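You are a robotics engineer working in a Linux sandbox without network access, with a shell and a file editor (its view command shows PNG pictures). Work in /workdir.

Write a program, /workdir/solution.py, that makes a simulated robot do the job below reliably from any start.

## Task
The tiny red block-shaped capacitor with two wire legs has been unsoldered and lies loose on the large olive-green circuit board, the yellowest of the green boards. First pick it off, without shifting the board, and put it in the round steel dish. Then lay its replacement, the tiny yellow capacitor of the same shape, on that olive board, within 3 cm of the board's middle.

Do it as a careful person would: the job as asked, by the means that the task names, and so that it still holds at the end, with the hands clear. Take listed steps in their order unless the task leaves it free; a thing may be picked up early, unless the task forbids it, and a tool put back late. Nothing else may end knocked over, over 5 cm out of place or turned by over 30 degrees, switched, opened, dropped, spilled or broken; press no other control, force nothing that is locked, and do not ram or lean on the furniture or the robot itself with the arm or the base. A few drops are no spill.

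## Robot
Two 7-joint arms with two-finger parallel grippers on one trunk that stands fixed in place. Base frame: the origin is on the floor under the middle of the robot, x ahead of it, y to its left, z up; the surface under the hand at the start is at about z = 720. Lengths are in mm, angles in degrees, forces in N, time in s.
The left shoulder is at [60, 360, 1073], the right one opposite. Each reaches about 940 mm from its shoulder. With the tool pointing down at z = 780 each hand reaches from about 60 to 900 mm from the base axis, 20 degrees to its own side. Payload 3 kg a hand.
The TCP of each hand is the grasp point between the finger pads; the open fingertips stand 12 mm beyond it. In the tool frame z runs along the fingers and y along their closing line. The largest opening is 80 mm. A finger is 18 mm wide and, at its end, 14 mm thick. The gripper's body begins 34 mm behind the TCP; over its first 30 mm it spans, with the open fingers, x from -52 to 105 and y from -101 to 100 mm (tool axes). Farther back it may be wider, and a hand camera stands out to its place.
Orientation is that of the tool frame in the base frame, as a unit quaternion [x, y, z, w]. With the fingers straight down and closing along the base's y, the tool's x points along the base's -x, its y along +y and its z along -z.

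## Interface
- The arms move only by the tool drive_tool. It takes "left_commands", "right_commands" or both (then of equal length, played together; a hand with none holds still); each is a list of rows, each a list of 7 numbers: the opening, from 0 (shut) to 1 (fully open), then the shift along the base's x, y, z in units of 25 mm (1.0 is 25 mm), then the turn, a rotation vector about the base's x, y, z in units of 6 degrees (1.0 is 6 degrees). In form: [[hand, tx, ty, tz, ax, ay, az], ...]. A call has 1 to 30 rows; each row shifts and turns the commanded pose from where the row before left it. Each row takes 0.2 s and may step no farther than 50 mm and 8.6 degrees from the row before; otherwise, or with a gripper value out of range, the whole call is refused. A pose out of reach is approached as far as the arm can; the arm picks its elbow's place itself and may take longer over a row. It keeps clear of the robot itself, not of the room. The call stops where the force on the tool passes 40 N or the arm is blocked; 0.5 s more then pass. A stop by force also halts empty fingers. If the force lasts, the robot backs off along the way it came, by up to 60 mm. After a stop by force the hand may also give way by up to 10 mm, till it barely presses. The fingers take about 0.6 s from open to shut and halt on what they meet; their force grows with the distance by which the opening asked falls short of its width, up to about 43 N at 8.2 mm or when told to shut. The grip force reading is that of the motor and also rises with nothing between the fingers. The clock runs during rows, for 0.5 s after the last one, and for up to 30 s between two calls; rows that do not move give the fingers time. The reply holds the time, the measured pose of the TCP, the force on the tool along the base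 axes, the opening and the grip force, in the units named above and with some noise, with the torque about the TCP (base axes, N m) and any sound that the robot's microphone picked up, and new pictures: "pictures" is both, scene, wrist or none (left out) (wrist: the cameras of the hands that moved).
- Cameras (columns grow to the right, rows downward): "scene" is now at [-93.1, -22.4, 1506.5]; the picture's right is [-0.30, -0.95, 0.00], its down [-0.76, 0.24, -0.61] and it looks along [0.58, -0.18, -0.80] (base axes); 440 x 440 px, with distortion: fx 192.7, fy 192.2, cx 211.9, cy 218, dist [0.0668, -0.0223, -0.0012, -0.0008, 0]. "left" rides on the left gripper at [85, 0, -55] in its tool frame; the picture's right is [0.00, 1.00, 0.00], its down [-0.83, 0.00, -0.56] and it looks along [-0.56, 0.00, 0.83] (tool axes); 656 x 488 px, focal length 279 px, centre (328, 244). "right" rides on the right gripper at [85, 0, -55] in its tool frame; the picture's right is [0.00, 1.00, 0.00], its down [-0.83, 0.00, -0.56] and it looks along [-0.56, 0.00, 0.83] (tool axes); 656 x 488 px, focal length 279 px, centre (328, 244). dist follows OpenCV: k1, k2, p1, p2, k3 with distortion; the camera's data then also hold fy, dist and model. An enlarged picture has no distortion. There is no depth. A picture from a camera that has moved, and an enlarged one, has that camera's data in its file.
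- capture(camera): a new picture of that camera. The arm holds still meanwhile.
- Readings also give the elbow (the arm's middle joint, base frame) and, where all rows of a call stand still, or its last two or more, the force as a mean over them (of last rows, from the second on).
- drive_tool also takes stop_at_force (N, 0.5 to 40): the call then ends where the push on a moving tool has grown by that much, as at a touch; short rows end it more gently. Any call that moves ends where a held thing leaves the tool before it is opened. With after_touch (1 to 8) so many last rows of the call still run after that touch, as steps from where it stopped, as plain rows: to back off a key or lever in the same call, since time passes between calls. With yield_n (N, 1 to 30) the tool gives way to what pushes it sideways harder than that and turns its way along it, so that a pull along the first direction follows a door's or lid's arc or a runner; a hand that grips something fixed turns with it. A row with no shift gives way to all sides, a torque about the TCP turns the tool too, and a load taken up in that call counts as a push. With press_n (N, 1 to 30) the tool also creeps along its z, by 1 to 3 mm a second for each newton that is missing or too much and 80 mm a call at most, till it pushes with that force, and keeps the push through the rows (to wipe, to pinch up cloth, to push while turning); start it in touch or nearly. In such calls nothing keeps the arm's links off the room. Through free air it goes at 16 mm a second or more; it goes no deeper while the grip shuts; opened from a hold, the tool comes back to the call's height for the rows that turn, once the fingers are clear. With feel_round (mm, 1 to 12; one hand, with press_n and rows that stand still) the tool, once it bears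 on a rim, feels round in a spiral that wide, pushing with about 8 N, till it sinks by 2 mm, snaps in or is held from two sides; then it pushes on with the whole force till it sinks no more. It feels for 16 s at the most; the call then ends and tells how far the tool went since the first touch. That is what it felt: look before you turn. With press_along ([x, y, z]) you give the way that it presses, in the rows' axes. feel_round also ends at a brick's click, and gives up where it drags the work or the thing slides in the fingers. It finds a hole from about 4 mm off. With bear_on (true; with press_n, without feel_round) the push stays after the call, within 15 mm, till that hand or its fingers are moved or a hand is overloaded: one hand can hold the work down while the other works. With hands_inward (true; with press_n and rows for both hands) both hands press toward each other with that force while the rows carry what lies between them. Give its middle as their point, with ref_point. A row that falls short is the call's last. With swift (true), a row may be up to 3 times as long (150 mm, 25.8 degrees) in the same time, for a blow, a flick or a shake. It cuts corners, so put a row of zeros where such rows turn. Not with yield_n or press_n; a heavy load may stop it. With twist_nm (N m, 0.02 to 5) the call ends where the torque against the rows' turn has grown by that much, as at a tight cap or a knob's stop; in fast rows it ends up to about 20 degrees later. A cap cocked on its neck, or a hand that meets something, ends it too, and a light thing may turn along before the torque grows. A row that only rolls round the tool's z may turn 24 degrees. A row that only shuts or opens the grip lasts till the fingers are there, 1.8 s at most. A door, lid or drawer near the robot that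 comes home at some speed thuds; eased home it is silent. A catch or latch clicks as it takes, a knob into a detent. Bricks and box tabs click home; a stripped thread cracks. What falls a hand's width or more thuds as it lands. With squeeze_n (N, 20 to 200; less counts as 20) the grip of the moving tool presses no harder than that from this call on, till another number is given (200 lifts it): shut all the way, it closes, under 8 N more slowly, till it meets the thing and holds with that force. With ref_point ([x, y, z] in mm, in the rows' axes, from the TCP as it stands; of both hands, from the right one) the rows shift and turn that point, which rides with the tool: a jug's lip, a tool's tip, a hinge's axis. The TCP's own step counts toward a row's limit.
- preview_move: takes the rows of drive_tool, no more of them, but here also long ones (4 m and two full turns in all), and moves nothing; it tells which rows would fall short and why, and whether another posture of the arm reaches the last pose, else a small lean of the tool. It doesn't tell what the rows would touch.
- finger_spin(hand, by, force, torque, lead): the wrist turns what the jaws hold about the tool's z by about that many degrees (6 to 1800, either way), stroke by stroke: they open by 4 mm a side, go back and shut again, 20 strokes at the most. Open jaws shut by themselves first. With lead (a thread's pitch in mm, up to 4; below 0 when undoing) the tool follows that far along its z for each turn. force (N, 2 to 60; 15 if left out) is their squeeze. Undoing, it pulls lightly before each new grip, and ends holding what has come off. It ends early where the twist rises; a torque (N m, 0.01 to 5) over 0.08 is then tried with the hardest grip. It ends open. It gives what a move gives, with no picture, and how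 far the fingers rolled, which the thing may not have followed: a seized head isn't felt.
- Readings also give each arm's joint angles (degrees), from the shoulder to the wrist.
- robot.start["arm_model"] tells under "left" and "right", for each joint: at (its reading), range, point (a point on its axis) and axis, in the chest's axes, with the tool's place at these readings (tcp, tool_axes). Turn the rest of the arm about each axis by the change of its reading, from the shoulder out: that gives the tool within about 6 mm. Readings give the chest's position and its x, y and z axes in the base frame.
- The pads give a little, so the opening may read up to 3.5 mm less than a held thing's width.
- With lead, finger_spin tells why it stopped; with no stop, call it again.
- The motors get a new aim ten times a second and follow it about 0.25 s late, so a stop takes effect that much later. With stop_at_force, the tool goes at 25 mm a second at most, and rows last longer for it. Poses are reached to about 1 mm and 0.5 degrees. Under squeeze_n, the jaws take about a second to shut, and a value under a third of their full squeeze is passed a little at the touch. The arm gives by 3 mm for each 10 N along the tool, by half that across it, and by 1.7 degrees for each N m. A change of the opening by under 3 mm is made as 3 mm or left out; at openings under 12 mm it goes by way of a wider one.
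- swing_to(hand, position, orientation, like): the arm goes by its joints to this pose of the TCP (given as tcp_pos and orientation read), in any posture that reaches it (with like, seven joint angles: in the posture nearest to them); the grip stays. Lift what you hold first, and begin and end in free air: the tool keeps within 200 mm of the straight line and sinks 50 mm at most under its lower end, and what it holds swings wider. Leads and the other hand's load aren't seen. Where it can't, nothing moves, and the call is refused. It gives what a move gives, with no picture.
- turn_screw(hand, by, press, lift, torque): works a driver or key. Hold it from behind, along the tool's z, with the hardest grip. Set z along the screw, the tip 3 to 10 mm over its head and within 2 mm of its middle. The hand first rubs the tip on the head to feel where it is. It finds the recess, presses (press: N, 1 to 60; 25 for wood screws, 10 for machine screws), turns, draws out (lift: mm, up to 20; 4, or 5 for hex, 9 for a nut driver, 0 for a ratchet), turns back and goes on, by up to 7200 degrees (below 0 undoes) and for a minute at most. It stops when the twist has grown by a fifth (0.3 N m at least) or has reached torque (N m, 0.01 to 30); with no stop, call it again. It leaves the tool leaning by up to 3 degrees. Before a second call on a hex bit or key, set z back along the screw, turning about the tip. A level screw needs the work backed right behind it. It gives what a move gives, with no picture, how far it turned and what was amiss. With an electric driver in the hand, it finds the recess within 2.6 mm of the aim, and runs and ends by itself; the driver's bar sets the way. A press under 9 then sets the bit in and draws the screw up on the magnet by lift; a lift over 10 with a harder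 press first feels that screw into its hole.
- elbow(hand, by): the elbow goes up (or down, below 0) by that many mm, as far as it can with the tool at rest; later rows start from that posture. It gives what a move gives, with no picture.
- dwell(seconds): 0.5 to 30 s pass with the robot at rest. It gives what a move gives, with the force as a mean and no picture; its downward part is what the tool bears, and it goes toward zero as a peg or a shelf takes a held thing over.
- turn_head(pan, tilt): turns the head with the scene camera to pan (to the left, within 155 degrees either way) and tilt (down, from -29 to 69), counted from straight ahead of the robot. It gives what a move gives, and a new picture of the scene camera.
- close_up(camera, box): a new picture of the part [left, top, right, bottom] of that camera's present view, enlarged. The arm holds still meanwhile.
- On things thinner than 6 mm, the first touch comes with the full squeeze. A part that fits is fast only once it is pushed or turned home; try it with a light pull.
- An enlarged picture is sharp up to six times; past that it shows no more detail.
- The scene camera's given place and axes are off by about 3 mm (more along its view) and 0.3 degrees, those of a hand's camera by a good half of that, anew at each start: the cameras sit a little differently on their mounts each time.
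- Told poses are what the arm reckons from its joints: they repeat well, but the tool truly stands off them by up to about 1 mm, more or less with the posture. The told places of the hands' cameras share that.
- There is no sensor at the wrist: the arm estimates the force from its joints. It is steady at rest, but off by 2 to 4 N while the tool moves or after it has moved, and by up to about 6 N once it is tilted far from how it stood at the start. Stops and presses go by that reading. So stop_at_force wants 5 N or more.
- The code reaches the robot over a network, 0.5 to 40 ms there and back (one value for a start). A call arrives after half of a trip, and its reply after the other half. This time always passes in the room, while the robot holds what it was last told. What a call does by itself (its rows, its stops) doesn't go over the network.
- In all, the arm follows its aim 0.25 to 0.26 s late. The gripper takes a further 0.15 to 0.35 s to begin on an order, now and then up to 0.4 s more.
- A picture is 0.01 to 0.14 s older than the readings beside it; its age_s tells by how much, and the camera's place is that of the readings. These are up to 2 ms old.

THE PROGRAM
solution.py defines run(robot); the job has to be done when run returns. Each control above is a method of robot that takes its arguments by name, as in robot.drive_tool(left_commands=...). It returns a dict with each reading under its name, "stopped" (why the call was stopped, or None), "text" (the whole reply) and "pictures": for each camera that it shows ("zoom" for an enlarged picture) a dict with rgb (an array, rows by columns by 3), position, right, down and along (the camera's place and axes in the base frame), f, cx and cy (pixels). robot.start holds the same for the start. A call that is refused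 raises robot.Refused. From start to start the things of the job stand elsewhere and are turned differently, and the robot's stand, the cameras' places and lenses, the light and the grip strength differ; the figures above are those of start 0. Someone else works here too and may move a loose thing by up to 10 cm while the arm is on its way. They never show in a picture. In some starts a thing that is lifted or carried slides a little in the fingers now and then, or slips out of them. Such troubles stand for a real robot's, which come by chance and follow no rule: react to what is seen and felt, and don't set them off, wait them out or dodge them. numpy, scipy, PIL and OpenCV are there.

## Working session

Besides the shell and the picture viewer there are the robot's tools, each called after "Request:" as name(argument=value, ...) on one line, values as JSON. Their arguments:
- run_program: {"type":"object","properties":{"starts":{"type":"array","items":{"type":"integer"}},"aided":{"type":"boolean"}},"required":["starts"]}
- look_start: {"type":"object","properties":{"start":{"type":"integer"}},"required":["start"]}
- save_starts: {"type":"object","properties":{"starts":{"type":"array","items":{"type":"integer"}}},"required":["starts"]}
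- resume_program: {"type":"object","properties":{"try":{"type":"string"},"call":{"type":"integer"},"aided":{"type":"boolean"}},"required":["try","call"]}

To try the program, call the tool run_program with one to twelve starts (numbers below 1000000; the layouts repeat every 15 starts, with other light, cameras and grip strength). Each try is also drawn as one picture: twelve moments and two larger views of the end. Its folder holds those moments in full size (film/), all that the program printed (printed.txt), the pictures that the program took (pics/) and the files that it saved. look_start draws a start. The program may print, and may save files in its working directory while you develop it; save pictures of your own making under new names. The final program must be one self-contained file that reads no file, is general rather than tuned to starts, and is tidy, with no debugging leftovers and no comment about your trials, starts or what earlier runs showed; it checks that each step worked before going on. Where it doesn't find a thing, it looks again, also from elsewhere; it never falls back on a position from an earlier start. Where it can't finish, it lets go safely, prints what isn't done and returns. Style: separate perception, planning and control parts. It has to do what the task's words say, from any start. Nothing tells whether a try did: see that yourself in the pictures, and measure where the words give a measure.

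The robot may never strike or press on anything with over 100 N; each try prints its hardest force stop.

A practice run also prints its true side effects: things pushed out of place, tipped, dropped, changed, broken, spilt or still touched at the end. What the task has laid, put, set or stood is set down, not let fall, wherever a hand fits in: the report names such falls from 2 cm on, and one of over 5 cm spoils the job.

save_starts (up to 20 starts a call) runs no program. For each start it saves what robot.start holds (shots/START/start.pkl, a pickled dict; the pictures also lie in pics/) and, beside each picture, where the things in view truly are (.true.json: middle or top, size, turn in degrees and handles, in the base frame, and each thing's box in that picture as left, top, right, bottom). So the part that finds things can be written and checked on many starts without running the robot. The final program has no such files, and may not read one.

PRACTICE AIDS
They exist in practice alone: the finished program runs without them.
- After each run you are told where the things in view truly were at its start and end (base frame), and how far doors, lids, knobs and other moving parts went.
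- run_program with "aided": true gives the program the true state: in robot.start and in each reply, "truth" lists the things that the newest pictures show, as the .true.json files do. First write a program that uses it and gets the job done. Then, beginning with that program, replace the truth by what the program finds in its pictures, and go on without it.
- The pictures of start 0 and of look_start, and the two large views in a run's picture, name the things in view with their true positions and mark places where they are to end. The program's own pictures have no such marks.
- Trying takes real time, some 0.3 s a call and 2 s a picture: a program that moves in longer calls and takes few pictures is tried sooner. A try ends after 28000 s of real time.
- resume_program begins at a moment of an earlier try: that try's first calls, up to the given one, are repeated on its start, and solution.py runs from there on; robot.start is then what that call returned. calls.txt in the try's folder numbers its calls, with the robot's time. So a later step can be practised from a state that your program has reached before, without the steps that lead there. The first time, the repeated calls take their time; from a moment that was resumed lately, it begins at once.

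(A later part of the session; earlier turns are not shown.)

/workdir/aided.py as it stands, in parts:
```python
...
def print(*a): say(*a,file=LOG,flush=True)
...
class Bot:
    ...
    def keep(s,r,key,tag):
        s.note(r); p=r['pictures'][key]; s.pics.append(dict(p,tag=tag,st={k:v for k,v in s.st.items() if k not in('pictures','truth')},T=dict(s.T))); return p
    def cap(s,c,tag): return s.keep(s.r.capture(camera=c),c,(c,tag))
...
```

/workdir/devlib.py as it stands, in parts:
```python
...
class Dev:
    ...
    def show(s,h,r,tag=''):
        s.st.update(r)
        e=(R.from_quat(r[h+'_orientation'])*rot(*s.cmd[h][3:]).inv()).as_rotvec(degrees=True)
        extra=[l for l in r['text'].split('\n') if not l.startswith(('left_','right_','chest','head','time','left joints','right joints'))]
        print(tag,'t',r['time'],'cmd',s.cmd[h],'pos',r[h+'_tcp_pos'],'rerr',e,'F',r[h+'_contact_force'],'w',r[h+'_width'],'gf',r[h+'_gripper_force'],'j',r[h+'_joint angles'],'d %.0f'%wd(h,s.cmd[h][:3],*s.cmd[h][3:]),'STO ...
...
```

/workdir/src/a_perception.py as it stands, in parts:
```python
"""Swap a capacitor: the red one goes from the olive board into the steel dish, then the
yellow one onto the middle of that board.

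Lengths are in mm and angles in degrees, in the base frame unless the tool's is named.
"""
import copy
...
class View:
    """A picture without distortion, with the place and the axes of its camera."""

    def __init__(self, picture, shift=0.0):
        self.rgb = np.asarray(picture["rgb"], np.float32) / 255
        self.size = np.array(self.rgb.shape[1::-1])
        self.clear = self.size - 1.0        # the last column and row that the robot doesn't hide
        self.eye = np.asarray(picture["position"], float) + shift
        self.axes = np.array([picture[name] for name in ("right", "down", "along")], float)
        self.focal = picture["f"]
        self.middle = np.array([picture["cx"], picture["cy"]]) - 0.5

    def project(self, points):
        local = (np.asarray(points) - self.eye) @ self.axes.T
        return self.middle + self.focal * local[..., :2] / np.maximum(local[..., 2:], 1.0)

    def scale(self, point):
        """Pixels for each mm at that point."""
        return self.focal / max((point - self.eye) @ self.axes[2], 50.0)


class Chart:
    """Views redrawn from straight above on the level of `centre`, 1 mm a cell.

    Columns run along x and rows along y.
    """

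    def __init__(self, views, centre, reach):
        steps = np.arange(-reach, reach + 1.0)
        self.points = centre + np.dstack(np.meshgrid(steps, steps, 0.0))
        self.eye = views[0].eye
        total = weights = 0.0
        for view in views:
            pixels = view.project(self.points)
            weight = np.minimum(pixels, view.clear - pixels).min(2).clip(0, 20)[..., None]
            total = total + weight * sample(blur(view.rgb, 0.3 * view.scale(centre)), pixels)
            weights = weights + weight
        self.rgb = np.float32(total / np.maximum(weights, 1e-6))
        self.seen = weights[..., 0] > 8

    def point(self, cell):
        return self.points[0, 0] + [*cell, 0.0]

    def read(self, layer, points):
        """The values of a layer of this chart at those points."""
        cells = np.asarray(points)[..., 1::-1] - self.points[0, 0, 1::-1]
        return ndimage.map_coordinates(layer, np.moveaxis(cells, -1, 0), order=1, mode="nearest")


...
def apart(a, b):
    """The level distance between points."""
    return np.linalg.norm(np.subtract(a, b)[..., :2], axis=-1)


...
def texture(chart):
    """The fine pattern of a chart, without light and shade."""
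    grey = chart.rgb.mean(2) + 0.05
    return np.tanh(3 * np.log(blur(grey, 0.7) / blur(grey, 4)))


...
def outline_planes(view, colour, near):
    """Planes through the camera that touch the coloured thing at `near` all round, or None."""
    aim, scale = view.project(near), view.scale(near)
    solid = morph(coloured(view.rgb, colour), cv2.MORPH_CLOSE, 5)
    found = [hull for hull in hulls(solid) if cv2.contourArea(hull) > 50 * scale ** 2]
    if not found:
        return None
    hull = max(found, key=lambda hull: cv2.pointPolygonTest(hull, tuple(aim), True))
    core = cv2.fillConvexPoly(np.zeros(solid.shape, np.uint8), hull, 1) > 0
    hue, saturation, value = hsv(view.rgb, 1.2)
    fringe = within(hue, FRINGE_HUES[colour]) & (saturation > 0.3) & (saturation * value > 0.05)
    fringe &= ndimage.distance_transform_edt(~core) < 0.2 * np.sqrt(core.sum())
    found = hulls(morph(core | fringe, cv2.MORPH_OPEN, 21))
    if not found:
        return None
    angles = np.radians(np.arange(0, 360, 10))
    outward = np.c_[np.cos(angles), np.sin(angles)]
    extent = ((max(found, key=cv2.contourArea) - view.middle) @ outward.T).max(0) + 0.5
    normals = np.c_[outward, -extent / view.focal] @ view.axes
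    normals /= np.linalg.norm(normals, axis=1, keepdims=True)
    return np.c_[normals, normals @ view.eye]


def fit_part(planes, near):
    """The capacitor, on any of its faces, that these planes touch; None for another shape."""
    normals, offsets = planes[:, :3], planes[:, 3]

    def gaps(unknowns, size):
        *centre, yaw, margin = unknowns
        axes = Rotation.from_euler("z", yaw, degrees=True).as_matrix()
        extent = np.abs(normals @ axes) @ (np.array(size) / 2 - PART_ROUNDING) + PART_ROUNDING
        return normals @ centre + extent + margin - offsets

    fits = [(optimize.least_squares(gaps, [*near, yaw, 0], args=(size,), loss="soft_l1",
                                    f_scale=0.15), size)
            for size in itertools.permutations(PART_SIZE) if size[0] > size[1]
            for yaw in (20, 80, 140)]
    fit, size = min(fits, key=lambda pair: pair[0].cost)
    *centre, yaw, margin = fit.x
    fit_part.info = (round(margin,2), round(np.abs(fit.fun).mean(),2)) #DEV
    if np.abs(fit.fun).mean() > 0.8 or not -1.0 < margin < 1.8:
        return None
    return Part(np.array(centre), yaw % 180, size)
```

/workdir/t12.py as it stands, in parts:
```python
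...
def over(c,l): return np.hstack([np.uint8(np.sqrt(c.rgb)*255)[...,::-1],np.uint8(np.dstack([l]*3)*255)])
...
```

View /workdir/my/a.png

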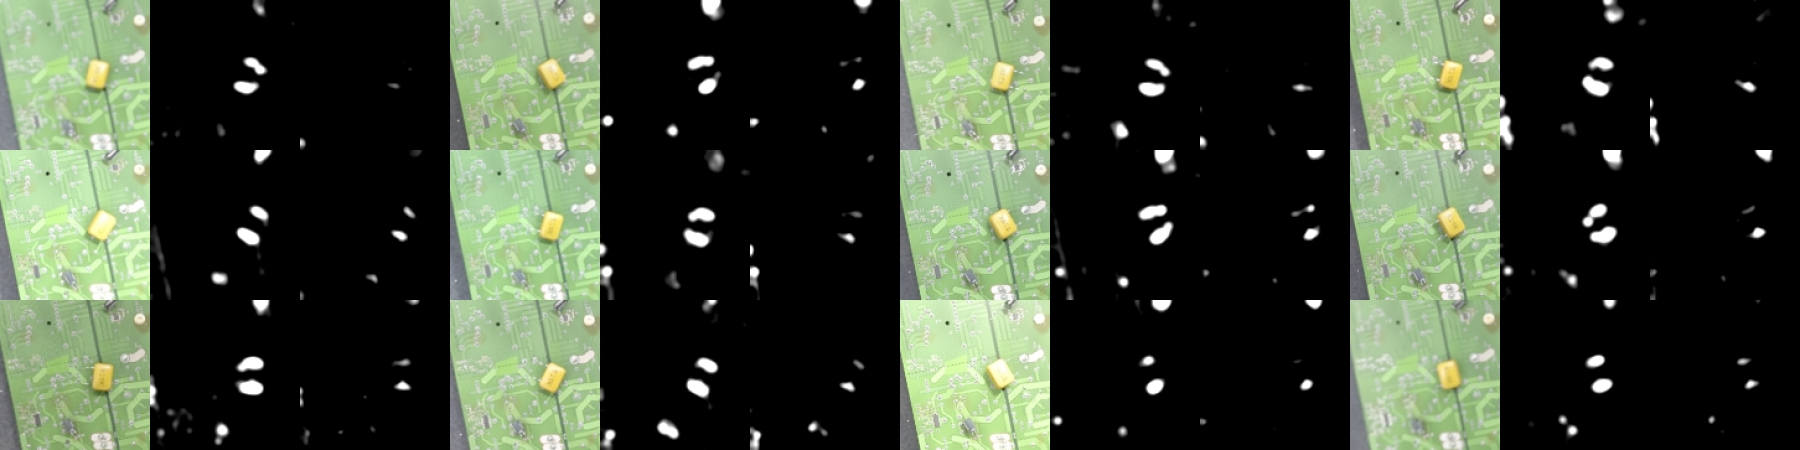

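```bash
cd /workdir && cat > final.py <<'E'
"""Swap a capacitor: the red one goes from the olive board into the steel dish, then the
yellow one onto the middle of that board.

Lengths are in mm and angles in degrees, in the base frame unless the tool's is named.
"""
import copy
import itertools
from dataclasses import dataclass, replace
from typing import Callable

import cv2
import numpy as np
from scipy import ndimage, optimize
from scipy.spatial.transform import Rotation

UP = np.array([0.0, 0.0, 1.0])

# The workplace and the things of the job.
TABLE = 720.0
BENCH = np.array([575.0, -70.0, TABLE])      # the middle of the area that the hands work in
BENCH_REACH = 470
QUARTERS = BENCH + [[x, y, 0] for x in (-185, 185) for y in (200, -200)]
PART_SIZE = (20.0, 14.0, 8.0)                # a capacitor's body; the legs run along the 14
PART_ROUNDING = 3.0
HUES = {"red": (-11, 21), "yellow": (35, 63)}
FRINGE_HUES = {"red": (-25, 50), "yellow": (35, 68)}     # in shade and in reflected light
BOARD_SIZE = (159, 199)
DISH_RADIUS = 74.5
DISH_HEIGHT = 42.0
DISH_DEPTH = 28.0

# The robot; fingers are given in the tool's frame.
SIDES = {"left": 1, "right": -1}
FULLY_OPEN = 80.0
FINGERTIPS = np.array([[9.0, 0.0, 12.0], [-9.0, 0.0, 12.0]])
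FINGER_EDGES = np.array([                    # of one finger, fully open
    [[9.0, 49.3, -4.5], [9.0, 49.3, 7.0]],   # between the dark pad and the bright metal
    [[9.0, 54.3, -4.5], [9.0, 54.3, 7.0]],
    [[7.6, 42.0, 11.0], [7.6, 53.0, 11.0]],
    [[8.0, 48.1, -5.5], [-8.0, 48.1, -5.5]],
    [[-9.0, 41.0, -5.3], [-9.0, 47.0, -5.3]],
])
TRAVEL_HEIGHT = TABLE + 110
TOUCH_N = 6
SQUEEZE_N = 30
ATTEMPTS = 9


class Setback(Exception):
    """A step went wrong and can be tried again."""


class Unfinished(Exception):
    """The job cannot go on."""


def apart(a, b):
    """The level distance between points."""
    return np.linalg.norm(np.subtract(a, b)[..., :2], axis=-1)


def at_height(point, z):
    return np.array([*point[:2], z])


# ---------------------------------------------------------------------------- perception

class View:
    """A picture without distortion, with the place and the axes of its camera."""

    def __init__(self, picture, shift=0.0):
        self.rgb = np.asarray(picture["rgb"], np.float32) / 255
        self.size = np.array(self.rgb.shape[1::-1])
        self.clear = self.size - 1.0        # the last column and row that no fingers hide
        self.eye = np.asarray(picture["position"], float) + shift
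        self.axes = np.array([picture[name] for name in ("right", "down", "along")], float)
        self.focal = picture["f"]
        self.middle = np.array([picture["cx"], picture["cy"]]) - 0.5

    def project(self, points):
        local = (np.asarray(points) - self.eye) @ self.axes.T
        return self.middle + self.focal * local[..., :2] / np.maximum(local[..., 2:], 1.0)

    def scale(self, point):
        """Pixels for each mm at that point."""
        return self.focal / max((point - self.eye) @ self.axes[2], 50.0)

    def box(self, point, radius):
        """A square inside the picture that shows so much round the point."""
        half = min(radius * self.scale(point), self.size.min() / 2)
        middle = np.clip(self.project(point), half, self.size - half)
        return [int(edge) for edge in (*middle - half, *middle + half)]


class Chart:
    """Views redrawn from straight above on the level of `centre`, 1 mm a cell.

    Columns run along x and rows along y.
    """

    def __init__(self, views, centre, reach):
        steps = np.arange(-reach, reach + 1.0)
        self.points = centre + np.dstack(np.meshgrid(steps, steps, 0.0))
        total = weights = 0.0
        for view in views:
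            pixels = view.project(self.points)
            weight = np.minimum(pixels, view.clear - pixels).min(2).clip(0, 20)[..., None]
            total = total + weight * sample(blur(view.rgb, 0.3 * view.scale(centre)), pixels)
            weights = weights + weight
        self.rgb = np.float32(total / np.maximum(weights, 1e-6))
        self.seen = weights[..., 0] > 8

    def point(self, cell):
        return self.points[0, 0] + [*cell, 0.0]

    def field(self, layer):
        """A layer of this chart as a function of points."""
        def read(points):
            cells = np.moveaxis((points - self.points[0, 0])[..., 1::-1], -1, 0)
            return ndimage.map_coordinates(np.float32(layer), cells, order=1, mode="nearest")
        return read


@dataclass
class Part:
    """A capacitor's body: a rounded block of `size` along `axes` (rows, the upright one last)."""
    colour: str
    centre: np.ndarray
    axes: np.ndarray
    size: tuple

    @property
    def corners(self):
        """The centres of its rounded corners."""
        signs = np.array(list(itertools.product((-1, 1), repeat=3)))
        return self.centre + signs * (np.array(self.size) / 2 - PART_ROUNDING) @ self.axes

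    def extent(self, directions):
        """How far it goes along unit directions, counted from the origin."""
        return (directions @ self.corners.T).max(-1) + PART_ROUNDING

    @property
    def foot(self):
        return at_height(self.centre, -self.extent(-UP))

    def seen_from(self, origin, frame):
        """The same part in the frame with that origin and those axes (columns)."""
        return replace(self, centre=(self.centre - origin) @ frame, axes=self.axes @ frame)


def blur(image, sigma):
    return cv2.GaussianBlur(np.float32(image), (0, 0), sigma)


def sample(image, pixels):
    return cv2.remap(image, np.float32(pixels), None, cv2.INTER_LINEAR)


def slopes(image):
    return cv2.Sobel(image, -1, 1, 0, scale=1 / 8), cv2.Sobel(image, -1, 0, 1, scale=1 / 8)


def morph(mask, operation, size):
    disc = cv2.getStructuringElement(cv2.MORPH_ELLIPSE, (size, size))
    return cv2.morphologyEx(np.uint8(mask), operation, disc) > 0


def hulls(mask):
    contours, _ = cv2.findContours(np.uint8(mask), cv2.RETR_EXTERNAL, cv2.CHAIN_APPROX_SIMPLE)
    return [cv2.convexHull(contour)[:, 0] for contour in contours]


def hsv(rgb, sigma):
    return cv2.split(cv2.cvtColor(blur(rgb, sigma), cv2.COLOR_RGB2HSV))


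def within(hue, band):
    return (hue - band[0]) % 360 < band[1] - band[0]


def coloured(rgb, colour):
    hue, saturation, value = hsv(rgb, 1.0)
    return within(hue, HUES[colour]) & (saturation > 0.5) & (value > 0.15)


def texture(chart):
    """The fine pattern of a chart, without light and shade."""
    grey = chart.rgb.mean(2) + 0.05
    return np.tanh(3 * np.log(blur(grey, 0.7) / blur(grey, 4))) * chart.seen


def camera_shift(view, tcp, frame):
    """How far a hand's camera sits off its told place, in the tool's frame.

    It is the shift that lays the edges of the fully open fingers on those in the picture.
    """
    ends = tcp + np.vstack([FINGER_EDGES, FINGER_EDGES[:, ::-1] * [1, -1, 1]]) @ frame.T
    points = np.linspace(ends[:, 0], ends[:, 1], 12).reshape(1, -1, 3)
    run = np.diff(view.project(ends), axis=1)[:, 0]
    run /= np.linalg.norm(run, axis=1, keepdims=True)
    dark_to_bright = np.arange(len(ends)) % len(FINGER_EDGES) == 0
    best = np.zeros(3)
    for span, softness in ((7.0, 0.45), (0.9, 0.2)):
        shifts = best + list(itertools.product(np.linspace(-span, span, 23), repeat=3))
        pixels = view.project(points - (shifts @ frame.T)[:, None])
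        dx, dy = (sample(slope, pixels).reshape(len(shifts), -1, len(ends))
                  for slope in slopes(blur(np.sqrt(view.rgb.mean(2)), softness * view.scale(tcp))))
        step = dy * run[:, 0] - dx * run[:, 1]
        step = np.where(dark_to_bright, 4 * step.clip(0), np.abs(step))
        best = shifts[np.sqrt(step).sum((1, 2)).argmax()]
    return best


def find_board(chart, share=1.0):
    """The middle of the board of the yellowest green, or None; `share` of it should be in view."""
    hue, saturation, value = hsv(cv2.medianBlur(np.uint8(255 * chart.rgb), 7) / 255, 0.5)
    greens = hue[within(hue, (75, 175)) & (saturation > 0.35) & (value > 0.15)]
    enough = int(share * np.prod(BOARD_SIZE) / 5)
    if len(greens) <= enough:
        return None
    yellowest = np.partition(greens, enough)[enough]
    olive = within(hue, (yellowest - 20, min(yellowest + 20, 132))) & (saturation > 0.2)
    olive = morph(olive & (value > 0.08), cv2.MORPH_CLOSE, 9)
    glare = (saturation <= 0.2) & (value > 0.5)
    votes = np.float32(np.select([~chart.seen, olive, glare], [0, 1, 0], -1))
    fits = []
    for angle in np.arange(0, 180, 2.0):
        turn = cv2.getRotationMatrix2D((len(votes) / 2,) * 2, angle, 1.0)
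        cover = cv2.boxFilter(cv2.warpAffine(votes, turn, votes.shape), -1, BOARD_SIZE,
                              borderType=cv2.BORDER_CONSTANT)
        _, best, _, cell = cv2.minMaxLoc(cover)
        fits.append((best, *cv2.invertAffineTransform(turn) @ [*cell, 1]))
    best, *cell = max(fits)
    return chart.point(cell) if best > 0.6 * share else None


def find_dish(chart, share=1.0):
    """The middle of a circle of edges like the dish's rim, or None; `share` should be in view."""
    dx, dy = slopes(blur(np.sqrt(chart.rgb.mean(2)), 0.8))
    edges = (dx + 1j * dy) ** 2 / (dx ** 2 + dy ** 2 + 0.012 ** 2) * chart.seen
    steps = np.arange(-round(DISH_RADIUS) - 6, round(DISH_RADIUS) + 7)
    spokes = steps + 1j * steps[:, None]
    ring = np.exp(-0.5 * ((np.abs(spokes) - DISH_RADIUS) / 1.5) ** 2)
    ring = ring / ring.sum() * np.exp(2j * np.angle(spokes))
    cover = sum(cv2.filter2D(np.float32(half(edges)), -1, np.float32(half(ring)),
                             borderType=cv2.BORDER_CONSTANT) for half in (np.real, np.imag))
    _, best, _, cell = cv2.minMaxLoc(cover)
    return chart.point(cell) if best > 0.5 * share else None


def find_spots(chart, colour, near=None):
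    """Spots of a capacitor's colour and about its size; the vivid and the near ones first."""
    mask = morph(morph(coloured(chart.rgb, colour), cv2.MORPH_CLOSE, 3), cv2.MORPH_OPEN, 3)
    vividness = chart.field(blur(np.ptp(chart.rgb, axis=2) * mask, 5))
    ranked = []
    for hull in hulls(mask):
        cell, size, _ = cv2.minAreaRect(hull)
        if min(size) > 7 and max(size) < 42 and 110 < cv2.contourArea(hull) < 750:
            spot = chart.point(cell)
            distance = 0 if near is None else apart(spot, near)
            ranked.append((distance / 300 - vividness(spot[None])[0], spot))
    return [spot for _, spot in sorted(ranked, key=lambda pair: pair[0])]


def find_surface(views, near):
    """The point over or under `near` on the level where two views show the same print, or None."""
    def match(z):
        a, b = (texture(Chart([view], at_height(near, z), 40)).ravel() for view in views)
        return a @ b / (np.linalg.norm(a) * np.linalg.norm(b) + 1e-6)

    z = max(TABLE + np.arange(0, 80, 2.0), key=match)
    z = max(z + np.arange(-2, 2.1, 0.25), key=match)
    return at_height(near, z) if match(z) > 0.35 else None


def outline_planes(view, colour, near):
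    """Planes through the camera that touch the coloured thing at `near` all round, or None.

    Each is a row: its outward normal, then its distance from the origin.
    """
    solid = morph(coloured(view.rgb, colour), cv2.MORPH_CLOSE, 5)
    found = [hull for hull in hulls(solid) if cv2.contourArea(hull) > 50 * view.scale(near) ** 2]
    if not found:
        return None
    hull = max(found, key=lambda hull: cv2.pointPolygonTest(hull, tuple(view.project(near)), True))
    core = cv2.fillConvexPoly(np.zeros(solid.shape, np.uint8), hull, 1) > 0
    hue, saturation, value = hsv(view.rgb, 1.2)
    fringe = within(hue, FRINGE_HUES[colour]) & (saturation > 0.3) & (saturation * value > 0.05)
    fringe &= ndimage.distance_transform_edt(~core) < 0.2 * np.sqrt(core.sum())
    hull = max([hull] + hulls(morph(core | fringe, cv2.MORPH_OPEN, 21)), key=cv2.contourArea)
    angles = np.radians(np.arange(0, 360, 10))
    outward = np.c_[np.cos(angles), np.sin(angles)]
    extent = ((hull - view.middle) @ outward.T).max(0) + 0.5
    normals = np.c_[outward, -extent / view.focal] @ view.axes
    normals /= np.linalg.norm(normals, axis=1, keepdims=True)
    return np.c_[normals, normals @ view.eye]


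def fit_part(planes, colour, near):
    """The capacitor, on any of its faces, that these planes touch; None for another shape."""
    def part(unknowns, size):
        turn = Rotation.from_euler("ZYX", unknowns[3:6], degrees=True)
        return Part(colour, unknowns[:3], turn.as_matrix().T, size)

    def misfit(unknowns, size):
        *_, pitch, roll, margin = unknowns
        gaps = part(unknowns, size).extent(planes[:, :3]) + margin - planes[:, 3]
        return np.r_[gaps, 0.1 * pitch, 0.1 * roll]

    fits = [(optimize.least_squares(misfit, [*near, yaw, 0, 0, 0], args=(size,), loss="soft_l1",
                                    f_scale=0.15, max_nfev=60), size)
            for size in itertools.permutations(PART_SIZE) if size[0] > size[1]
            for yaw in (20, 80, 140)]
    fit, size = min(fits, key=lambda pair: pair[0].cost)
    matches = np.abs(fit.fun[:-2]).mean() < 0.6 and -1.0 < fit.x[-1] < 1.8
    return part(fit.x, size) if matches else None


def clutter(chart):
    """Where a chart differs from its prevailing colour by more than a shadow would."""
    tone = np.log(blur(chart.rgb, 1.0) + 0.08)
    tone -= np.median(tone[chart.seen], axis=0)
    odd = (np.ptp(tone, axis=2) > 0.45) | (tone.mean(2) > 0.7)
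    return morph(odd & chart.seen, cv2.MORPH_OPEN, 5)


def raised_things(views, centre, spare=0.0):
    """A field that nears 1 where things stand out from a surface, by parallax or by colour.

    What lies within `spare` of the centre doesn't count.
    """
    a, b = (Chart([view], centre, 60) for view in views)
    parallax = (15 * blur((texture(a) - texture(b)) ** 2, 2.5) - 0.5).clip(0, 1)
    layer = np.maximum(parallax, 0.5 * (clutter(a) & clutter(b)))
    return a.field(layer * (apart(a.points, centre) >= spare))


def sharp_things(view, centre):
    """A field that nears 1 on things that lie on bright steel, but not on its soft reflections."""
    grey = np.sqrt(view.rgb)
    edges = copy.copy(view)
    edges.rgb = blur(np.abs(blur(grey, 0.9) - 2 * blur(grey, 1.5) + blur(grey, 1.92)), 3)
    chart = Chart([edges], centre, 60)
    detail = chart.rgb.mean(2)
    floor = chart.seen & (apart(chart.points, centre) < 0.55 * DISH_RADIUS)
    low, high = np.percentile(detail[floor], [50, 96])
    layer = ((detail - low) / (high - low + 1e-6)).clip(0, 1) ** 2
    return chart.field(blur(np.where(chart.seen, layer, 0.1), 3))


# ------------------------------------------------------------------------------ planning

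@dataclass
class Pose:
    """A pose of the TCP: fingers down, turned by `yaw` and leant about their closing line.

    The yaw is not wrapped, so it also tells which way round the wrist has turned.
    """
    point: np.ndarray
    yaw: float = 0.0
    lean: float = 0.0

    @property
    def frame(self):
        return Rotation.from_euler("ZY", [self.yaw, 180 + self.lean], degrees=True).as_matrix()

    def shifted(self, in_tool):
        return replace(self, point=self.point + self.frame @ in_tool)

    def raised(self, by):
        return replace(self, point=self.point + by * UP)

    def no_lower_than(self, z):
        return self.raised(max(0.0, z - self.point[2]))

    def toward(self, other, share):
        return Pose(self.point + share * (other.point - self.point),
                    self.yaw + share * (other.yaw - self.yaw),
                    self.lean + share * (other.lean - self.lean))


@dataclass
class Site:
    """Where a part is to be laid."""
    name: str
    find: Callable          # finds `mark` in a chart
    mark: np.ndarray
    depth: float            # of the surface under the mark
    play: float             # how far off the middle a part may be aimed
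    tolerance: float        # how far off the middle it may end
    most_lean: int
    crowding: Callable      # a field of what lies there, from a near view and the middle

    @property
    def middle(self):
        return self.mark - self.depth * UP


def shoulder(side):
    return np.array([60.0, 360.0 * SIDES[side], 1073.0])


def bearing(side, point):
    x, y, _ = point - shoulder(side)
    return np.degrees(np.arctan2(y, x))


def stretch(side, pose):
    """How far from its shoulder the arm has to hold its wrist."""
    fingers = pose.frame[:, 2]
    wrist = pose.point - 207 * fingers - shoulder(side)
    return np.hypot(np.linalg.norm(np.cross(wrist, fingers)) - 88, wrist @ fingers)


def strain(side, pose):
    """How awkward a pose, with the way up from it, is for an arm; infinite if out of reach."""
    roll = SIDES[side] * (pose.yaw - bearing(side, pose.point))
    if not -190 <= roll <= 100:
        return np.inf
    near, far = sorted(stretch(side, p) for p in (pose, pose.no_lower_than(TRAVEL_HEIGHT)))
    if near < 225 or far > 717:
        return np.inf
    return pose.lean + 0.03 * abs(roll) + 0.6 * max(0, far - 700) + 0.3 * max(0, 260 - near)


def cheapest(options):
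    """The (cost, choice) of least cost."""
    return min(options, key=lambda option: option[0], default=(np.inf, None))


def yaws(side, point):
    return bearing(side, point) + SIDES[side] * np.arange(-180, 91, 15)


def pose_over(point, yaw, lean, load=None):
    """The pose in which the fingers, with the load (a Part in their frame), just reach a point."""
    pose = Pose(point, yaw, lean)
    down = -pose.frame[2]
    hang, middle = (FINGERTIPS @ down).max(), np.array([9 * down[0], 0, 9.5])
    if load:
        hang, middle = max(hang, load.extent(down)), load.centre
    return replace(pose, point=at_height(pose.shifted(-middle).point, point[2] + hang))


def footprint(yaw, opening):
    """Level offsets that cover the fingers' ends and what lies between them."""
    reach = opening / 2 + 16
    grid = itertools.product(np.linspace(-12, 12, 9), np.linspace(-reach, reach, 21), [0.0])
    return np.array(list(grid)) @ Pose(None, yaw).frame.T


def plan_reach(arm, point, turns=None, most_lean=39, load=None):
    """(cost, pose) of the arm's easiest way to reach down to a point."""
    poses = (pose_over(point, yaw, lean, load) for lean in range(0, most_lean + 1, 3)
             for yaw in (yaws(arm.side, point) if turns is None else turns))
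    return cheapest((arm.effort(pose), pose) for pose in poses)


def plan_look(arm, point):
    """(cost, poses) of two places side by side from which a hand's camera looks down on a point."""
    pairs = ([Pose(point, yaw, lean).shifted([0, aside, -150]) for aside in (-40, 40)]
             for yaw in yaws(arm.side, point) for lean in range(0, 50, 7))
    return cheapest((max(map(arm.effort, pair)), pair) for pair in pairs)


def plan_close_look(arm, grip):
    """Two poses from which to measure a part on the way down to its grip."""
    aside = min((grip.shifted([0, y, -55]) for y in (-45, 45)),
                key=lambda pose: abs(stretch(arm.side, pose) - 480))
    lowest = TABLE + DISH_HEIGHT + 25
    return [aside.no_lower_than(lowest), grip.shifted([0, 0, -45])]


def opening_for(part, pose):
    closing = pose.frame[:, 1]
    return part.extent(closing) + part.extent(-closing) + 12


def plan_grip(arm, part, crowding):
    """(cost, pose) of the best grip: by the ends, where no legs are, and clear of other things."""
    tips = at_height(part.centre, max(part.foot[2] + 1.5, part.centre[2] - 5))
    options = []
    for axis, size in zip(part.axes, part.size):
        slope = abs(np.degrees(np.arcsin(axis[2].clip(-1, 1))))
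        if slope > 45:
            continue
        dislike = slope + (0, 25, 10)[PART_SIZE.index(size)]
        for askew in (0, -10, 10, -20, 20):
            yaw = np.degrees(np.arctan2(-axis[0], axis[1])) + askew
            cost, pose = plan_reach(arm, tips, yaw + 180.0 * np.arange(-2, 3))
            crowd = crowding(tips + footprint(yaw, opening_for(part, pose))).mean()
            options.append((cost + dislike + 3 * abs(askew) + 400 * crowd, pose))
    return cheapest(options)


def plan_release(arm, site, crowding):
    """(cost, pose) that brings the load just over a free spot near the middle of a site."""
    steps = np.linspace(-site.play, site.play, 17)
    offsets = np.array([[x, y, 0] for x in steps for y in steps if np.hypot(x, y) <= site.play])
    spots = site.middle + offsets + 2.5 * UP
    options = []
    for yaw in yaws(arm.side, site.middle):
        covered = spots[:, None] + footprint(yaw, arm.width + 8)
        costs = 1500 * crowding(covered).mean(1) + apart(covered, site.middle).max(1)
        cost, pose = plan_reach(arm, spots[costs.argmin()], [yaw], site.most_lean, arm.load)
        options.append((cost + costs.min(), pose))
    return cheapest(options)


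def plan_route(arm, goal, crowding):
    """Poses on a short way to the goal that runs over bare bench, where there is any."""
    start = arm.pose
    if apart(start.point, goal.point) < 120:
        return [goal]
    across = np.cross(UP, goal.point - start.point) / apart(start.point, goal.point)
    bounds = np.array([start.point, goal.point, BENCH + [0, 220, 0], BENCH - [0, 220, 0]])
    thirds = [start.toward(goal, share) for share in (1 / 3, 2 / 3)]
    options = []
    for swerves in itertools.product(range(-160, 161, 20), repeat=2):
        vias = [replace(pose, point=(pose.point + by * across).clip(bounds.min(0), bounds.max(0)))
                for pose, by in zip(thirds, swerves)]
        if all(np.isfinite(strain(arm.side, via)) for via in vias):
            corners = np.array([pose.point for pose in (start, *vias, goal)])
            crowd = crowding(np.linspace(corners[:-1], corners[1:], 25)).mean(0)
            options.append((apart(corners[:-1], corners[1:]) @ (1 + 8 * crowd), vias))
    return [*(cheapest(options)[1] or []), goal]


# ------------------------------------------------------------------------------- control

class Arm:
    """One arm with its gripper and its camera."""

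    def __init__(self, robot, side):
        self.robot, self.side = robot, side
        self.readings = robot.start
        self.rest = Pose(np.array([420.0, 560.0 * SIDES[side], 1020.0]))
        self.opening = FULLY_OPEN
        self.camera_shift = np.zeros(3)
        self.load = None            # the Part in the fingers, in the tool's frame
        self.taken_at = None        # the pose in which it was gripped
        self.failures = []          # poses that did not work out

    @property
    def width(self):
        return self.readings[f"{self.side}_width"]

    @property
    def tcp(self):
        return np.array(self.readings[f"{self.side}_tcp_pos"])

    @property
    def frame(self):
        return Rotation.from_quat(self.readings[f"{self.side}_orientation"]).as_matrix()

    @property
    def pose(self):
        yaw = np.degrees(np.arctan2(-self.frame[0, 1], self.frame[1, 1]))
        roll = self.readings[f"{self.side}_joint angles"][6]
        about = bearing(self.side, self.tcp) + SIDES[self.side] * roll
        return Pose(self.tcp, about + (yaw - about + 180) % 360 - 180,
                    np.degrees(np.arcsin(self.frame[2, 0])))

    def effort(self, pose):
        """The cost of a pose: its strain, and more if it is like one that failed."""
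        turns = [pose.yaw - bad.yaw for bad in self.failures if apart(bad.point, pose.point) < 30]
        return strain(self.side, pose) + sum(50 * np.cos(np.radians(turn)) ** 2
                                             + 20 * (abs(turn) < 45) for turn in turns)

    def look(self):
        view = self._view(self.robot.capture(camera=self.side)["pictures"][self.side])
        view.clear[1] = view.project(self.tcp + self.frame @ FINGERTIPS[0])[1]
        return view

    def look_closely(self, view, point):
        reply = self.robot.close_up(camera=self.side, box=view.box(point, 30))
        return self._view(reply["pictures"]["zoom"])

    def _view(self, picture):
        return View(picture, self.frame @ self.camera_shift)

    def drive(self, steps, **limits):
        """Play steps of shift and turn; tell whether the robot stopped them."""
        for first in range(0, len(steps), 30):
            rows = [[self.opening / FULLY_OPEN, *map(float, step)] for step in steps[first:][:30]]
            self.readings = self.robot.drive_tool(**{f"{self.side}_commands": rows}, **limits)
            stopped = self.readings["stopped"]
            if self.load and (self.width < 4 or "left the tool" in str(stopped)):
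                self.let_go()
                raise Setback("it slipped out of the fingers")
            if stopped:
                return True
        return False

    def glide(self, goals, pace, **limits):
        """Go through poses at `pace` mm a row; tell whether the robot stopped on the way."""
        start, frame, steps = self.pose, self.frame, []
        for goal in goals:
            shift = goal.point - start.point
            turn = np.hypot(goal.yaw - start.yaw, goal.lean - start.lean)
            count = int(np.ceil(max(np.linalg.norm(shift) / pace, turn / 7, 1)))
            for row in range(count):
                before, frame = frame, start.toward(goal, (row + 1) / count).frame
                spin = Rotation.from_matrix(frame @ before.T).as_rotvec(degrees=True)
                spin /= max(1, np.linalg.norm(spin) / 8.5)
                steps.append([*shift / count / 25, *spin / 6])
            start = goal
        return self.drive(steps + [[0] * 6], **limits)

    def move(self, *goals, pace=35):
        stopped = self.glide(goals, pace, stop_at_force=None) if False else self.glide(goals, pace)
        if not stopped and np.linalg.norm(goals[-1].point - self.tcp) > 4:
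            stopped = self.glide(goals[-1:], pace)
        if stopped or np.linalg.norm(goals[-1].point - self.tcp) > 10:
            self.fail(goals[-1], "the arm did not get where it was sent")

    def lower_to(self, goal):
        """Come down on a pose along the fingers, by feel; tell how far short of it that ended."""
        self.move(goal.shifted([0, 0, -28]), pace=20)
        touched = (self.glide([goal.shifted([0, 0, -10])], 4, stop_at_force=TOUCH_N)
                   or self.glide([goal], 2, stop_at_force=TOUCH_N))
        if touched:
            self.move(self.pose.shifted([0, 0, -1]))
        elif abs(self.tcp[2] - goal.point[2]) > 0.5:
            self.glide([goal], 2, stop_at_force=TOUCH_N)
        return np.linalg.norm(self.tcp - goal.point)

    def fail(self, pose, why):
        self.failures.append(pose)
        raise Setback(why)

    def rise(self, z=TRAVEL_HEIGHT):
        if self.tcp[2] < z - 2:
            self.move(self.pose.no_lower_than(z), pace=15)

    def travel(self, goal):
        """Go to a pose in the air by a way that is clear of all that lies on the bench."""
        self.rise()
        self.move(goal.no_lower_than(TRAVEL_HEIGHT))
        if goal.point[2] < TRAVEL_HEIGHT:
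            self.move(goal)

    def park(self):
        if np.linalg.norm(self.tcp - self.rest.point) > 20:
            self.travel(self.rest)

    def calibrate_and_park(self):
        """Measure the camera's place against the fingers, before changing backgrounds."""
        self.set_opening(FULLY_OPEN)
        start, shifts = self.pose, []
        for share in (0.0, 0.5, 1.0):
            self.travel(start.toward(self.rest, share))
            shifts.append(camera_shift(self.look(), self.tcp, self.frame))
        self.camera_shift = np.median(shifts, axis=0)

    def set_opening(self, opening):
        self.opening = float(opening)
        self.drive([[0] * 6] * 2, squeeze_n=SQUEEZE_N)

    def grip(self, part, pose):
        if self.lower_to(pose) > 4:
            self.fail(pose, "the fingers met something on the way down")
        self.set_opening(0)
        if not min(PART_SIZE) - 3 < self.width < max(PART_SIZE) + 4:
            self.let_go()
            self.fail(pose, "the fingers did not close on it")
        self.load, self.taken_at = part.seen_from(self.tcp, self.frame), self.pose

    def check_load(self, view):
        """See that the part is still held, and note how far it has slid toward the fingertips."""
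        centre = self.tcp + self.frame @ self.load.centre
        planes = outline_planes(self.look_closely(view, centre), self.load.colour, centre)
        self.drive([[0] * 6])
        if planes is not None:
            *normal, distance = max(planes, key=lambda plane: plane[:3] @ self.frame[:, 2])
            in_tool = normal @ self.frame
            slid = (distance - normal @ self.tcp - self.load.extent(in_tool)) / in_tool[2]
            self.load.centre[2] += np.clip(slid - 0.5, 0, 6)

    def let_go(self):
        self.load = None
        self.set_opening(max(self.width + 8, 16))


class Job:
    """The steps of the job; one arm works at a time while the other rests out of the way."""

    def __init__(self, robot):
        self.robot = robot
        self.arms = [Arm(robot, side) for side in SIDES]
        self.arm = self.arms[0]
        self.board = self.dish = self.bench_clutter = None

    def assign(self, plan, site=None):
        """Give a step to the arm that does it best and also reaches the site; return its plan."""
        options = []
        for arm in [self.arm] if self.arm.load else self.arms:
            cost, choice = plan(arm)
            if site:
                cost += min(plan_reach(arm, site.middle, most_lean=site.most_lean)[0], 500)
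            options.append((cost + 5 * (arm is not self.arm), (arm, choice)))
        cost, (arm, choice) = cheapest(options)
        if not np.isfinite(cost):
            return None
        if arm is not self.arm:
            self.arm.park()
            self.arm = arm
        return choice

    def survey(self):
        """Enlarged views of the whole bench from the head."""
        if not self.arm.load:
            self.arm.park()
        whole = View(self.robot.turn_head(pan=-8, tilt=52)["pictures"]["scene"])
        replies = (self.robot.close_up(camera="scene", box=whole.box(q, 240)) for q in QUARTERS)
        return [View(reply["pictures"]["zoom"]) for reply in replies]

    def look_down(self, point, site=None):
        """Yield two views of a point from a hand's camera; none if it is out of reach."""
        for pose in self.assign(lambda arm: plan_look(arm, point), site) or []:
            self.arm.travel(pose)
            yield self.arm.look()

    def lookouts(self, z, near=None, site=None):
        """Yield charts to search in: from over `near`, from the head, then from over the bench."""
        if near is not None:
            for view in itertools.islice(self.look_down(near, site), 1):
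                yield Chart([view], at_height(near, z), 250)
        yield Chart(self.survey(), at_height(BENCH, z), BENCH_REACH)
        for quarter in QUARTERS:
            for view in self.look_down(at_height(quarter, TABLE + 60)):
                yield Chart([view], at_height(quarter, z), 300)

    def search(self, name, find, charts):
        for chart in charts:
            found = find(chart)
            if found is not None:
                return found
        raise Unfinished(f"the {name} is nowhere to be seen")

    def prepare(self):
        """Find the dish and the board, and measure how high the board's top is."""
        for arm in self.arms:
            arm.calibrate_and_park()
        views = self.survey()
        bench = Chart(views, BENCH + 20 * UP, BENCH_REACH)
        self.bench_clutter = bench.field(blur(morph(clutter(bench), cv2.MORPH_DILATE, 41), 15))
        rims = Chart(views, BENCH + DISH_HEIGHT * UP, BENCH_REACH)
        rim = self.search("dish", find_dish,
                          itertools.chain([rims], self.lookouts(TABLE + DISH_HEIGHT)))
        self.dish = Site("dish", find_dish, rim, DISH_DEPTH, play=28, tolerance=DISH_RADIUS - 8,
                         most_lean=15, crowding=sharp_things)
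        self.board = self.search("olive board", self.measure_board,
                                 itertools.chain([bench], self.lookouts(TABLE + 20)))

    def measure_board(self, chart):
        """The board as a site, if the chart shows it and a hand's camera bears that out."""
        rough = find_board(chart)
        views = [] if rough is None else list(self.look_down(rough + 15 * UP, self.dish))
        top = find_surface(views, rough) if views else None
        middle = None if top is None else find_board(Chart(views, top, 200))
        if middle is None:
            return None
        things = raised_things(views, middle)
        return Site("olive board", find_board, middle, 0.0, play=8, tolerance=20, most_lean=39,
                    crowding=lambda *_: things)

    def measure_part(self, colour, near, views):
        """Fit the capacitor by `near` while `views` are taken; return it or None, and the views."""
        taken, outlines = [], []
        for view in views:
            spots = find_spots(Chart([view], near, 130), colour, near)
            if spots:
                near = spots[0]
                outlines.append(outline_planes(self.arm.look_closely(view, near), colour, near))
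            if not spots or outlines[-1] is None:
                return None, taken
            taken.append(view)
        return (fit_part(np.vstack(outlines), colour, near) if taken else None), taken

    def locate(self, colour, near, site):
        """Look for a capacitor till a spot of its colour proves to have its shape."""
        def examine(chart):
            for spot in find_spots(chart, colour, near)[:2]:
                part, views = self.measure_part(colour, spot, self.look_down(spot, site))
                if part:
                    return part, views
            return None

        z = TABLE + 5 if near is None else near[2]
        return self.search(f"{colour} capacitor", examine, self.lookouts(z, near, site))

    def pick(self, part, views, site):
        crowding = raised_things(views, part.foot, spare=17)
        grip = self.assign(lambda arm: plan_grip(arm, part, crowding), site)
        if grip is None:
            raise Unfinished(f"the {part.colour} capacitor lies out of reach")
        arm = self.arm
        arm.opening = opening_for(part, grip)

        def close_views():
            aside, above = plan_close_look(arm, grip)
            arm.travel(aside)
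            yield arm.look()
            arm.move(above)
            yield arm.look()

        exact, _ = self.measure_part(part.colour, part.centre, close_views())
        if not exact or apart(exact.centre, part.centre) > 8:
            raise Setback("it is not where it was seen")
        arm.grip(exact, refine_grip(grip, exact, part))

    def crowding(self, points):
        """What a carried part should rather not pass over."""
        return self.bench_clutter(points) + (apart(points, self.dish.mark) < DISH_RADIUS + 20)

    def carry_to(self, site):
        """Carry the load, just clear of the things, till the site is seen right under the hand."""
        arm = self.arm
        height = max(self.dish.mark[2] + 8, self.board.mark[2] + 15)
        for _ in range(4):
            beyond = replace(arm.load, centre=arm.load.centre + [15, 0, 0]) if site.depth else arm.load
            cost, goal = plan_reach(arm, at_height(site.mark, height), None, site.most_lean, beyond)
            if not np.isfinite(cost):
                raise Unfinished(f"the {site.name} is out of reach")
            arm.rise(goal.point[2])
            arm.move(*plan_route(arm, goal, self.crowding), pace=25)
            view = arm.look()
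            expected, mark = site.mark, site.find(Chart([view], site.mark, 200), share=0.45)
            if mark is None:
                mark = self.search(site.name, site.find, self.lookouts(expected[2], expected))
                view = None
            site.mark = mark
            if view and apart(mark, expected) < 10:
                return view
        raise Setback(f"the {site.name} is not where it was seen")

    def lay(self, site):
        arm = self.arm
        view = self.carry_to(site)
        arm.check_load(view)
        cost, release = plan_release(arm, site, site.crowding(view, site.middle))
        if not np.isfinite(cost):
            raise Unfinished(f"the {site.name} is out of reach")
        arm.move(release.no_lower_than(arm.tcp[2]), pace=20)
        if arm.lower_to(release) > 5:
            arm.fail(release, "something is in the way where it was to lie")
        arm.let_go()

    def transfer(self, colour, near, site):
        """Bring a capacitor to a site, till it is seen to lie there."""
        for _ in range(ATTEMPTS):
            try:
                if not self.arm.load:
                    part, views = self.locate(colour, near, site)
                    if lies_at(part, views, site):
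                        return
                    self.pick(part, views, site)
                self.lay(site)
                near = at_height(self.arm.tcp, site.middle[2] + 5)
            except Setback as setback:
                print(f"The {colour} capacitor: {setback}; trying again.")
                near = at_height(self.arm.tcp, TABLE + 20)
        raise Unfinished(f"the {colour} capacitor was not seen in its place after {ATTEMPTS} attempts")

    def finish(self):
        """Put back what is still held, and take the hands away."""
        if self.arm.load:
            self.arm.travel(self.arm.taken_at.shifted([0, 0, -45]))
            self.arm.lower_to(self.arm.taken_at.raised(2))
            self.arm.let_go()
        self.arm.park()


def run(robot):
    job = Job(robot)
    to_do = ["the red capacitor into the dish", "the yellow capacitor onto the board"]
    try:
        job.prepare()
        job.transfer("red", job.board.middle + 5 * UP, job.dish)
        to_do.pop(0)
        job.transfer("yellow", None, job.board)
        print("Done: the red capacitor lies in the dish, the yellow one on the board's middle.")
    except (Setback, Unfinished, robot.Refused) as trouble:
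        print(f"Not done: {' and '.join(to_do)} ({trouble}).")
    job.finish()
E
```

```text
(no output)
```

```bash
cd /workdir && cat > ed.py <<'E'
def edit(*pairs,f='/workdir/final.py'):
    s=open(f).read()
    for a,b in pairs:
        if isinstance(a,tuple):
            i=s.index(a[0]); j=s.index(a[1],i); s=s[:i]+b+s[j:]
        else:
            assert s.count(a)==1,(s.count(a),a); s=s.replace(a,b)
    open(f,'w').write(s)
E
python3 - <<'E'
from ed import edit
edit(("self.glide(goals, pace, stop_at_force=None) if False else self.glide(goals, pace)","self.glide(goals, pace)"),
(('        self.move(goal.shifted([0, 0, -28])','            self.move(self.pose.shifted([0, 0, -1]))'),
'''        self.move(goal.shifted([0, 0, (self.tcp[2] - goal.point[2]) / goal.frame[2, 2]]), pace=20)
        if self.glide([goal], 2, stop_at_force=TOUCH_N):
'''),
("        arm.move(release.no_lower_than(arm.tcp[2]), pace=20)\n",""),
(('    aside = min((grip','def opening_for'),'''    aside = min((grip.shifted([0, y, -60]) for y in (-45, 45)),
                key=lambda pose: abs(stretch(arm.side, pose) - 480))
    return aside, grip.shifted([0, 0, -45])


def grip_point(part):
    """How far down the fingertips go."""
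    return at_height(part.centre, max(part.foot[2] + 1.5, part.centre[2] - 5))


'''),
("    tips = at_height(part.centre, max(part.foot[2] + 1.5, part.centre[2] - 5))\n","    tips = grip_point(part)\n"),
("def plan_release",'''def refine_grip(grip, rough, exact):
    """The grip planned for a roughly measured part, moved onto the exactly measured one."""
    turn = (heading(exact.axes[0]) - heading(rough.axes[0]) + 45) % 90 - 45
    return pose_over(grip_point(exact), grip.yaw + turn, grip.lean)


def plan_release'''),
("np.degrees(np.arctan2(-axis[0], axis[1])) + askew","heading(axis) - 90 + askew"),
("""    x, y, _ = point - shoulder(side)
    return np.degrees(np.arctan2(y, x))
""","    return heading(point - shoulder(side))\n"),
("def at_height(point, z):",'''def heading(vector):
    return np.degrees(np.arctan2(vector[1], vector[0]))


def at_height(point, z):'''),
("""        return self.mark - self.depth * UP
""",'''        return self.mark - self.depth * UP

    def holds(self, part, views):
        """Whether the views in which a part was measured show it lying in its place here."""
        mark = self.find(Chart(views, at_height(part.centre, self.mark[2]), 200), share=0.85)
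        return (mark is not None and apart(part.centre, mark) < self.tolerance
                and self.middle[2] - 6 < part.foot[2] < self.mark[2] + 4)
'''),
("lies_at(part, views, site)","site.holds(part, views)"),
)
E
cat > devwrap.py <<'E'


# ---- development wrapper
import pickle, time, traceback, builtins
np.set_printoptions(precision=1, suppress=True, linewidth=200)
_LOG = open('log.txt', 'w'); _PICS = []; _T = {}; _ST = {}
def _log(*a): builtins.print(_ST.get('time'), *a, file=_LOG, flush=True)
def print(*a): builtins.print(*a); _log('SAY', *a)
class _Proxy:
    def __init__(s, r): s._r = r; s.start = r.start; s.Refused = r.Refused; _ST.update(r.start)
    def __getattr__(s, name):
        def call(**kw):
            r = getattr(s._r, name)(**kw)
            _ST.update({k: v for k, v in r.items()}); _ST.pop('pictures', 0); _ST.pop('truth', 0)
            t = r.get('truth') or []
            for x in (t['things'] if isinstance(t, dict) else t): _T[x['name']] = x
            for k, p in (r.get('pictures') or {}).items():
                _PICS.append(dict(p, tag=(kw.get('camera', 'scene'), name), st=dict(_ST), T=dict(_T)))
            if name == 'drive_tool':
                extra = [l[:110] for l in r['text'].split('\n') if not l.startswith(('left_', 'right_', 'chest', 'head', 'time', 'left joints', 'right joints'))]
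                if extra: _log('  !!', extra)
            return r
        return call
def _wrap(owner, name, show):
    f = owner[name] if isinstance(owner, dict) else getattr(owner, name)
    def g(*a, **k):
        t = time.process_time(); r = f(*a, **k); _log(name, show(r, *a, **k), '[#%d %.1fs]' % (len(_PICS) - 1, time.process_time() - t)); return r
    owner.__setitem__(name, g) if isinstance(owner, dict) else setattr(owner, name, g)
def _p(p): return None if p is None else '%s %.0f %.0f' % (p.point, p.yaw, p.lean)
def _fit(r, planes, colour, near):
    if r is None: return '%s None near %s' % (colour, near)
    gaps = planes[:, 3] - r.extent(planes[:, :3]); t = [x for n, x in _T.items() if colour + ' film' in n]; e = ''
    if t: y = np.radians(t[0]['yaw']); e = ' ERR %s' % (r.centre - t[0]['centre'] - 4 * np.array([np.cos(y), np.sin(y), 0]))
    return '%s %s yaw %.0f tilt %.0f foot %.1f %s margin %.2f res %.2f' % (colour, r.centre, heading(r.axes[0]), np.degrees(np.arccos(r.axes[2, 2])), r.foot[2], r.size, np.median(gaps), np.abs(gaps - np.median(gaps)).mean()) + e
_G = globals()
_wrap(Arm, 'glide', lambda r, s, goals, pace, **k: '%s %s via %s err %s w %s F %s j %s d %.0f' % (s.side, _p(goals[-1]), [g.point[:2].round().tolist() for g in goals[:-1]], s.tcp - goals[-1].point, s.width, s.readings[s.side + '_contact_force'], np.round(s.readings[s.side + '_joint angles']).astype(int), stretch(s.side, goals[-1])))
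_wrap(Arm, 'set_opening', lambda r, s, o: '%.0f -> %s' % (o, s.width))
_wrap(Arm, 'lower_to', lambda r, s, g: '%.1f' % r)
_wrap(Arm, 'grip', lambda r, s, *a: s.load.centre)
_wrap(Arm, 'check_load', lambda r, s, *a: s.load.centre)
_wrap(Site, 'holds', lambda r, s, *a: r)
_wrap(_G, 'fit_part', _fit)
for _n in ('camera_shift', 'find_board', 'find_dish', 'find_surface'): _wrap(_G, _n, lambda r, *a, **k: r)
_wrap(_G, 'find_spots', lambda r, *a, **k: [x[:2].round().tolist() for x in r])
for _n in ('plan_grip', 'plan_release'): _wrap(_G, _n, lambda r, arm, *a: '%s %.0f %s' % (arm.side, r[0], _p(r[1])))
_wrap(_G, 'plan_route', lambda r, *a: '')
_run = run
def run(robot):
    try: _run(_Proxy(robot))
    finally: pickle.dump(_PICS, open('pics.pkl', 'wb'))
E
cat final.py devwrap.py > solution.py; python3 -m pyflakes final.py 2>&1 | head; cd /tmp && python3 -c "import sys; sys.path.insert(0,'/workdir'); import solution"
```

```text
python3.13: No module named pyflakes
```

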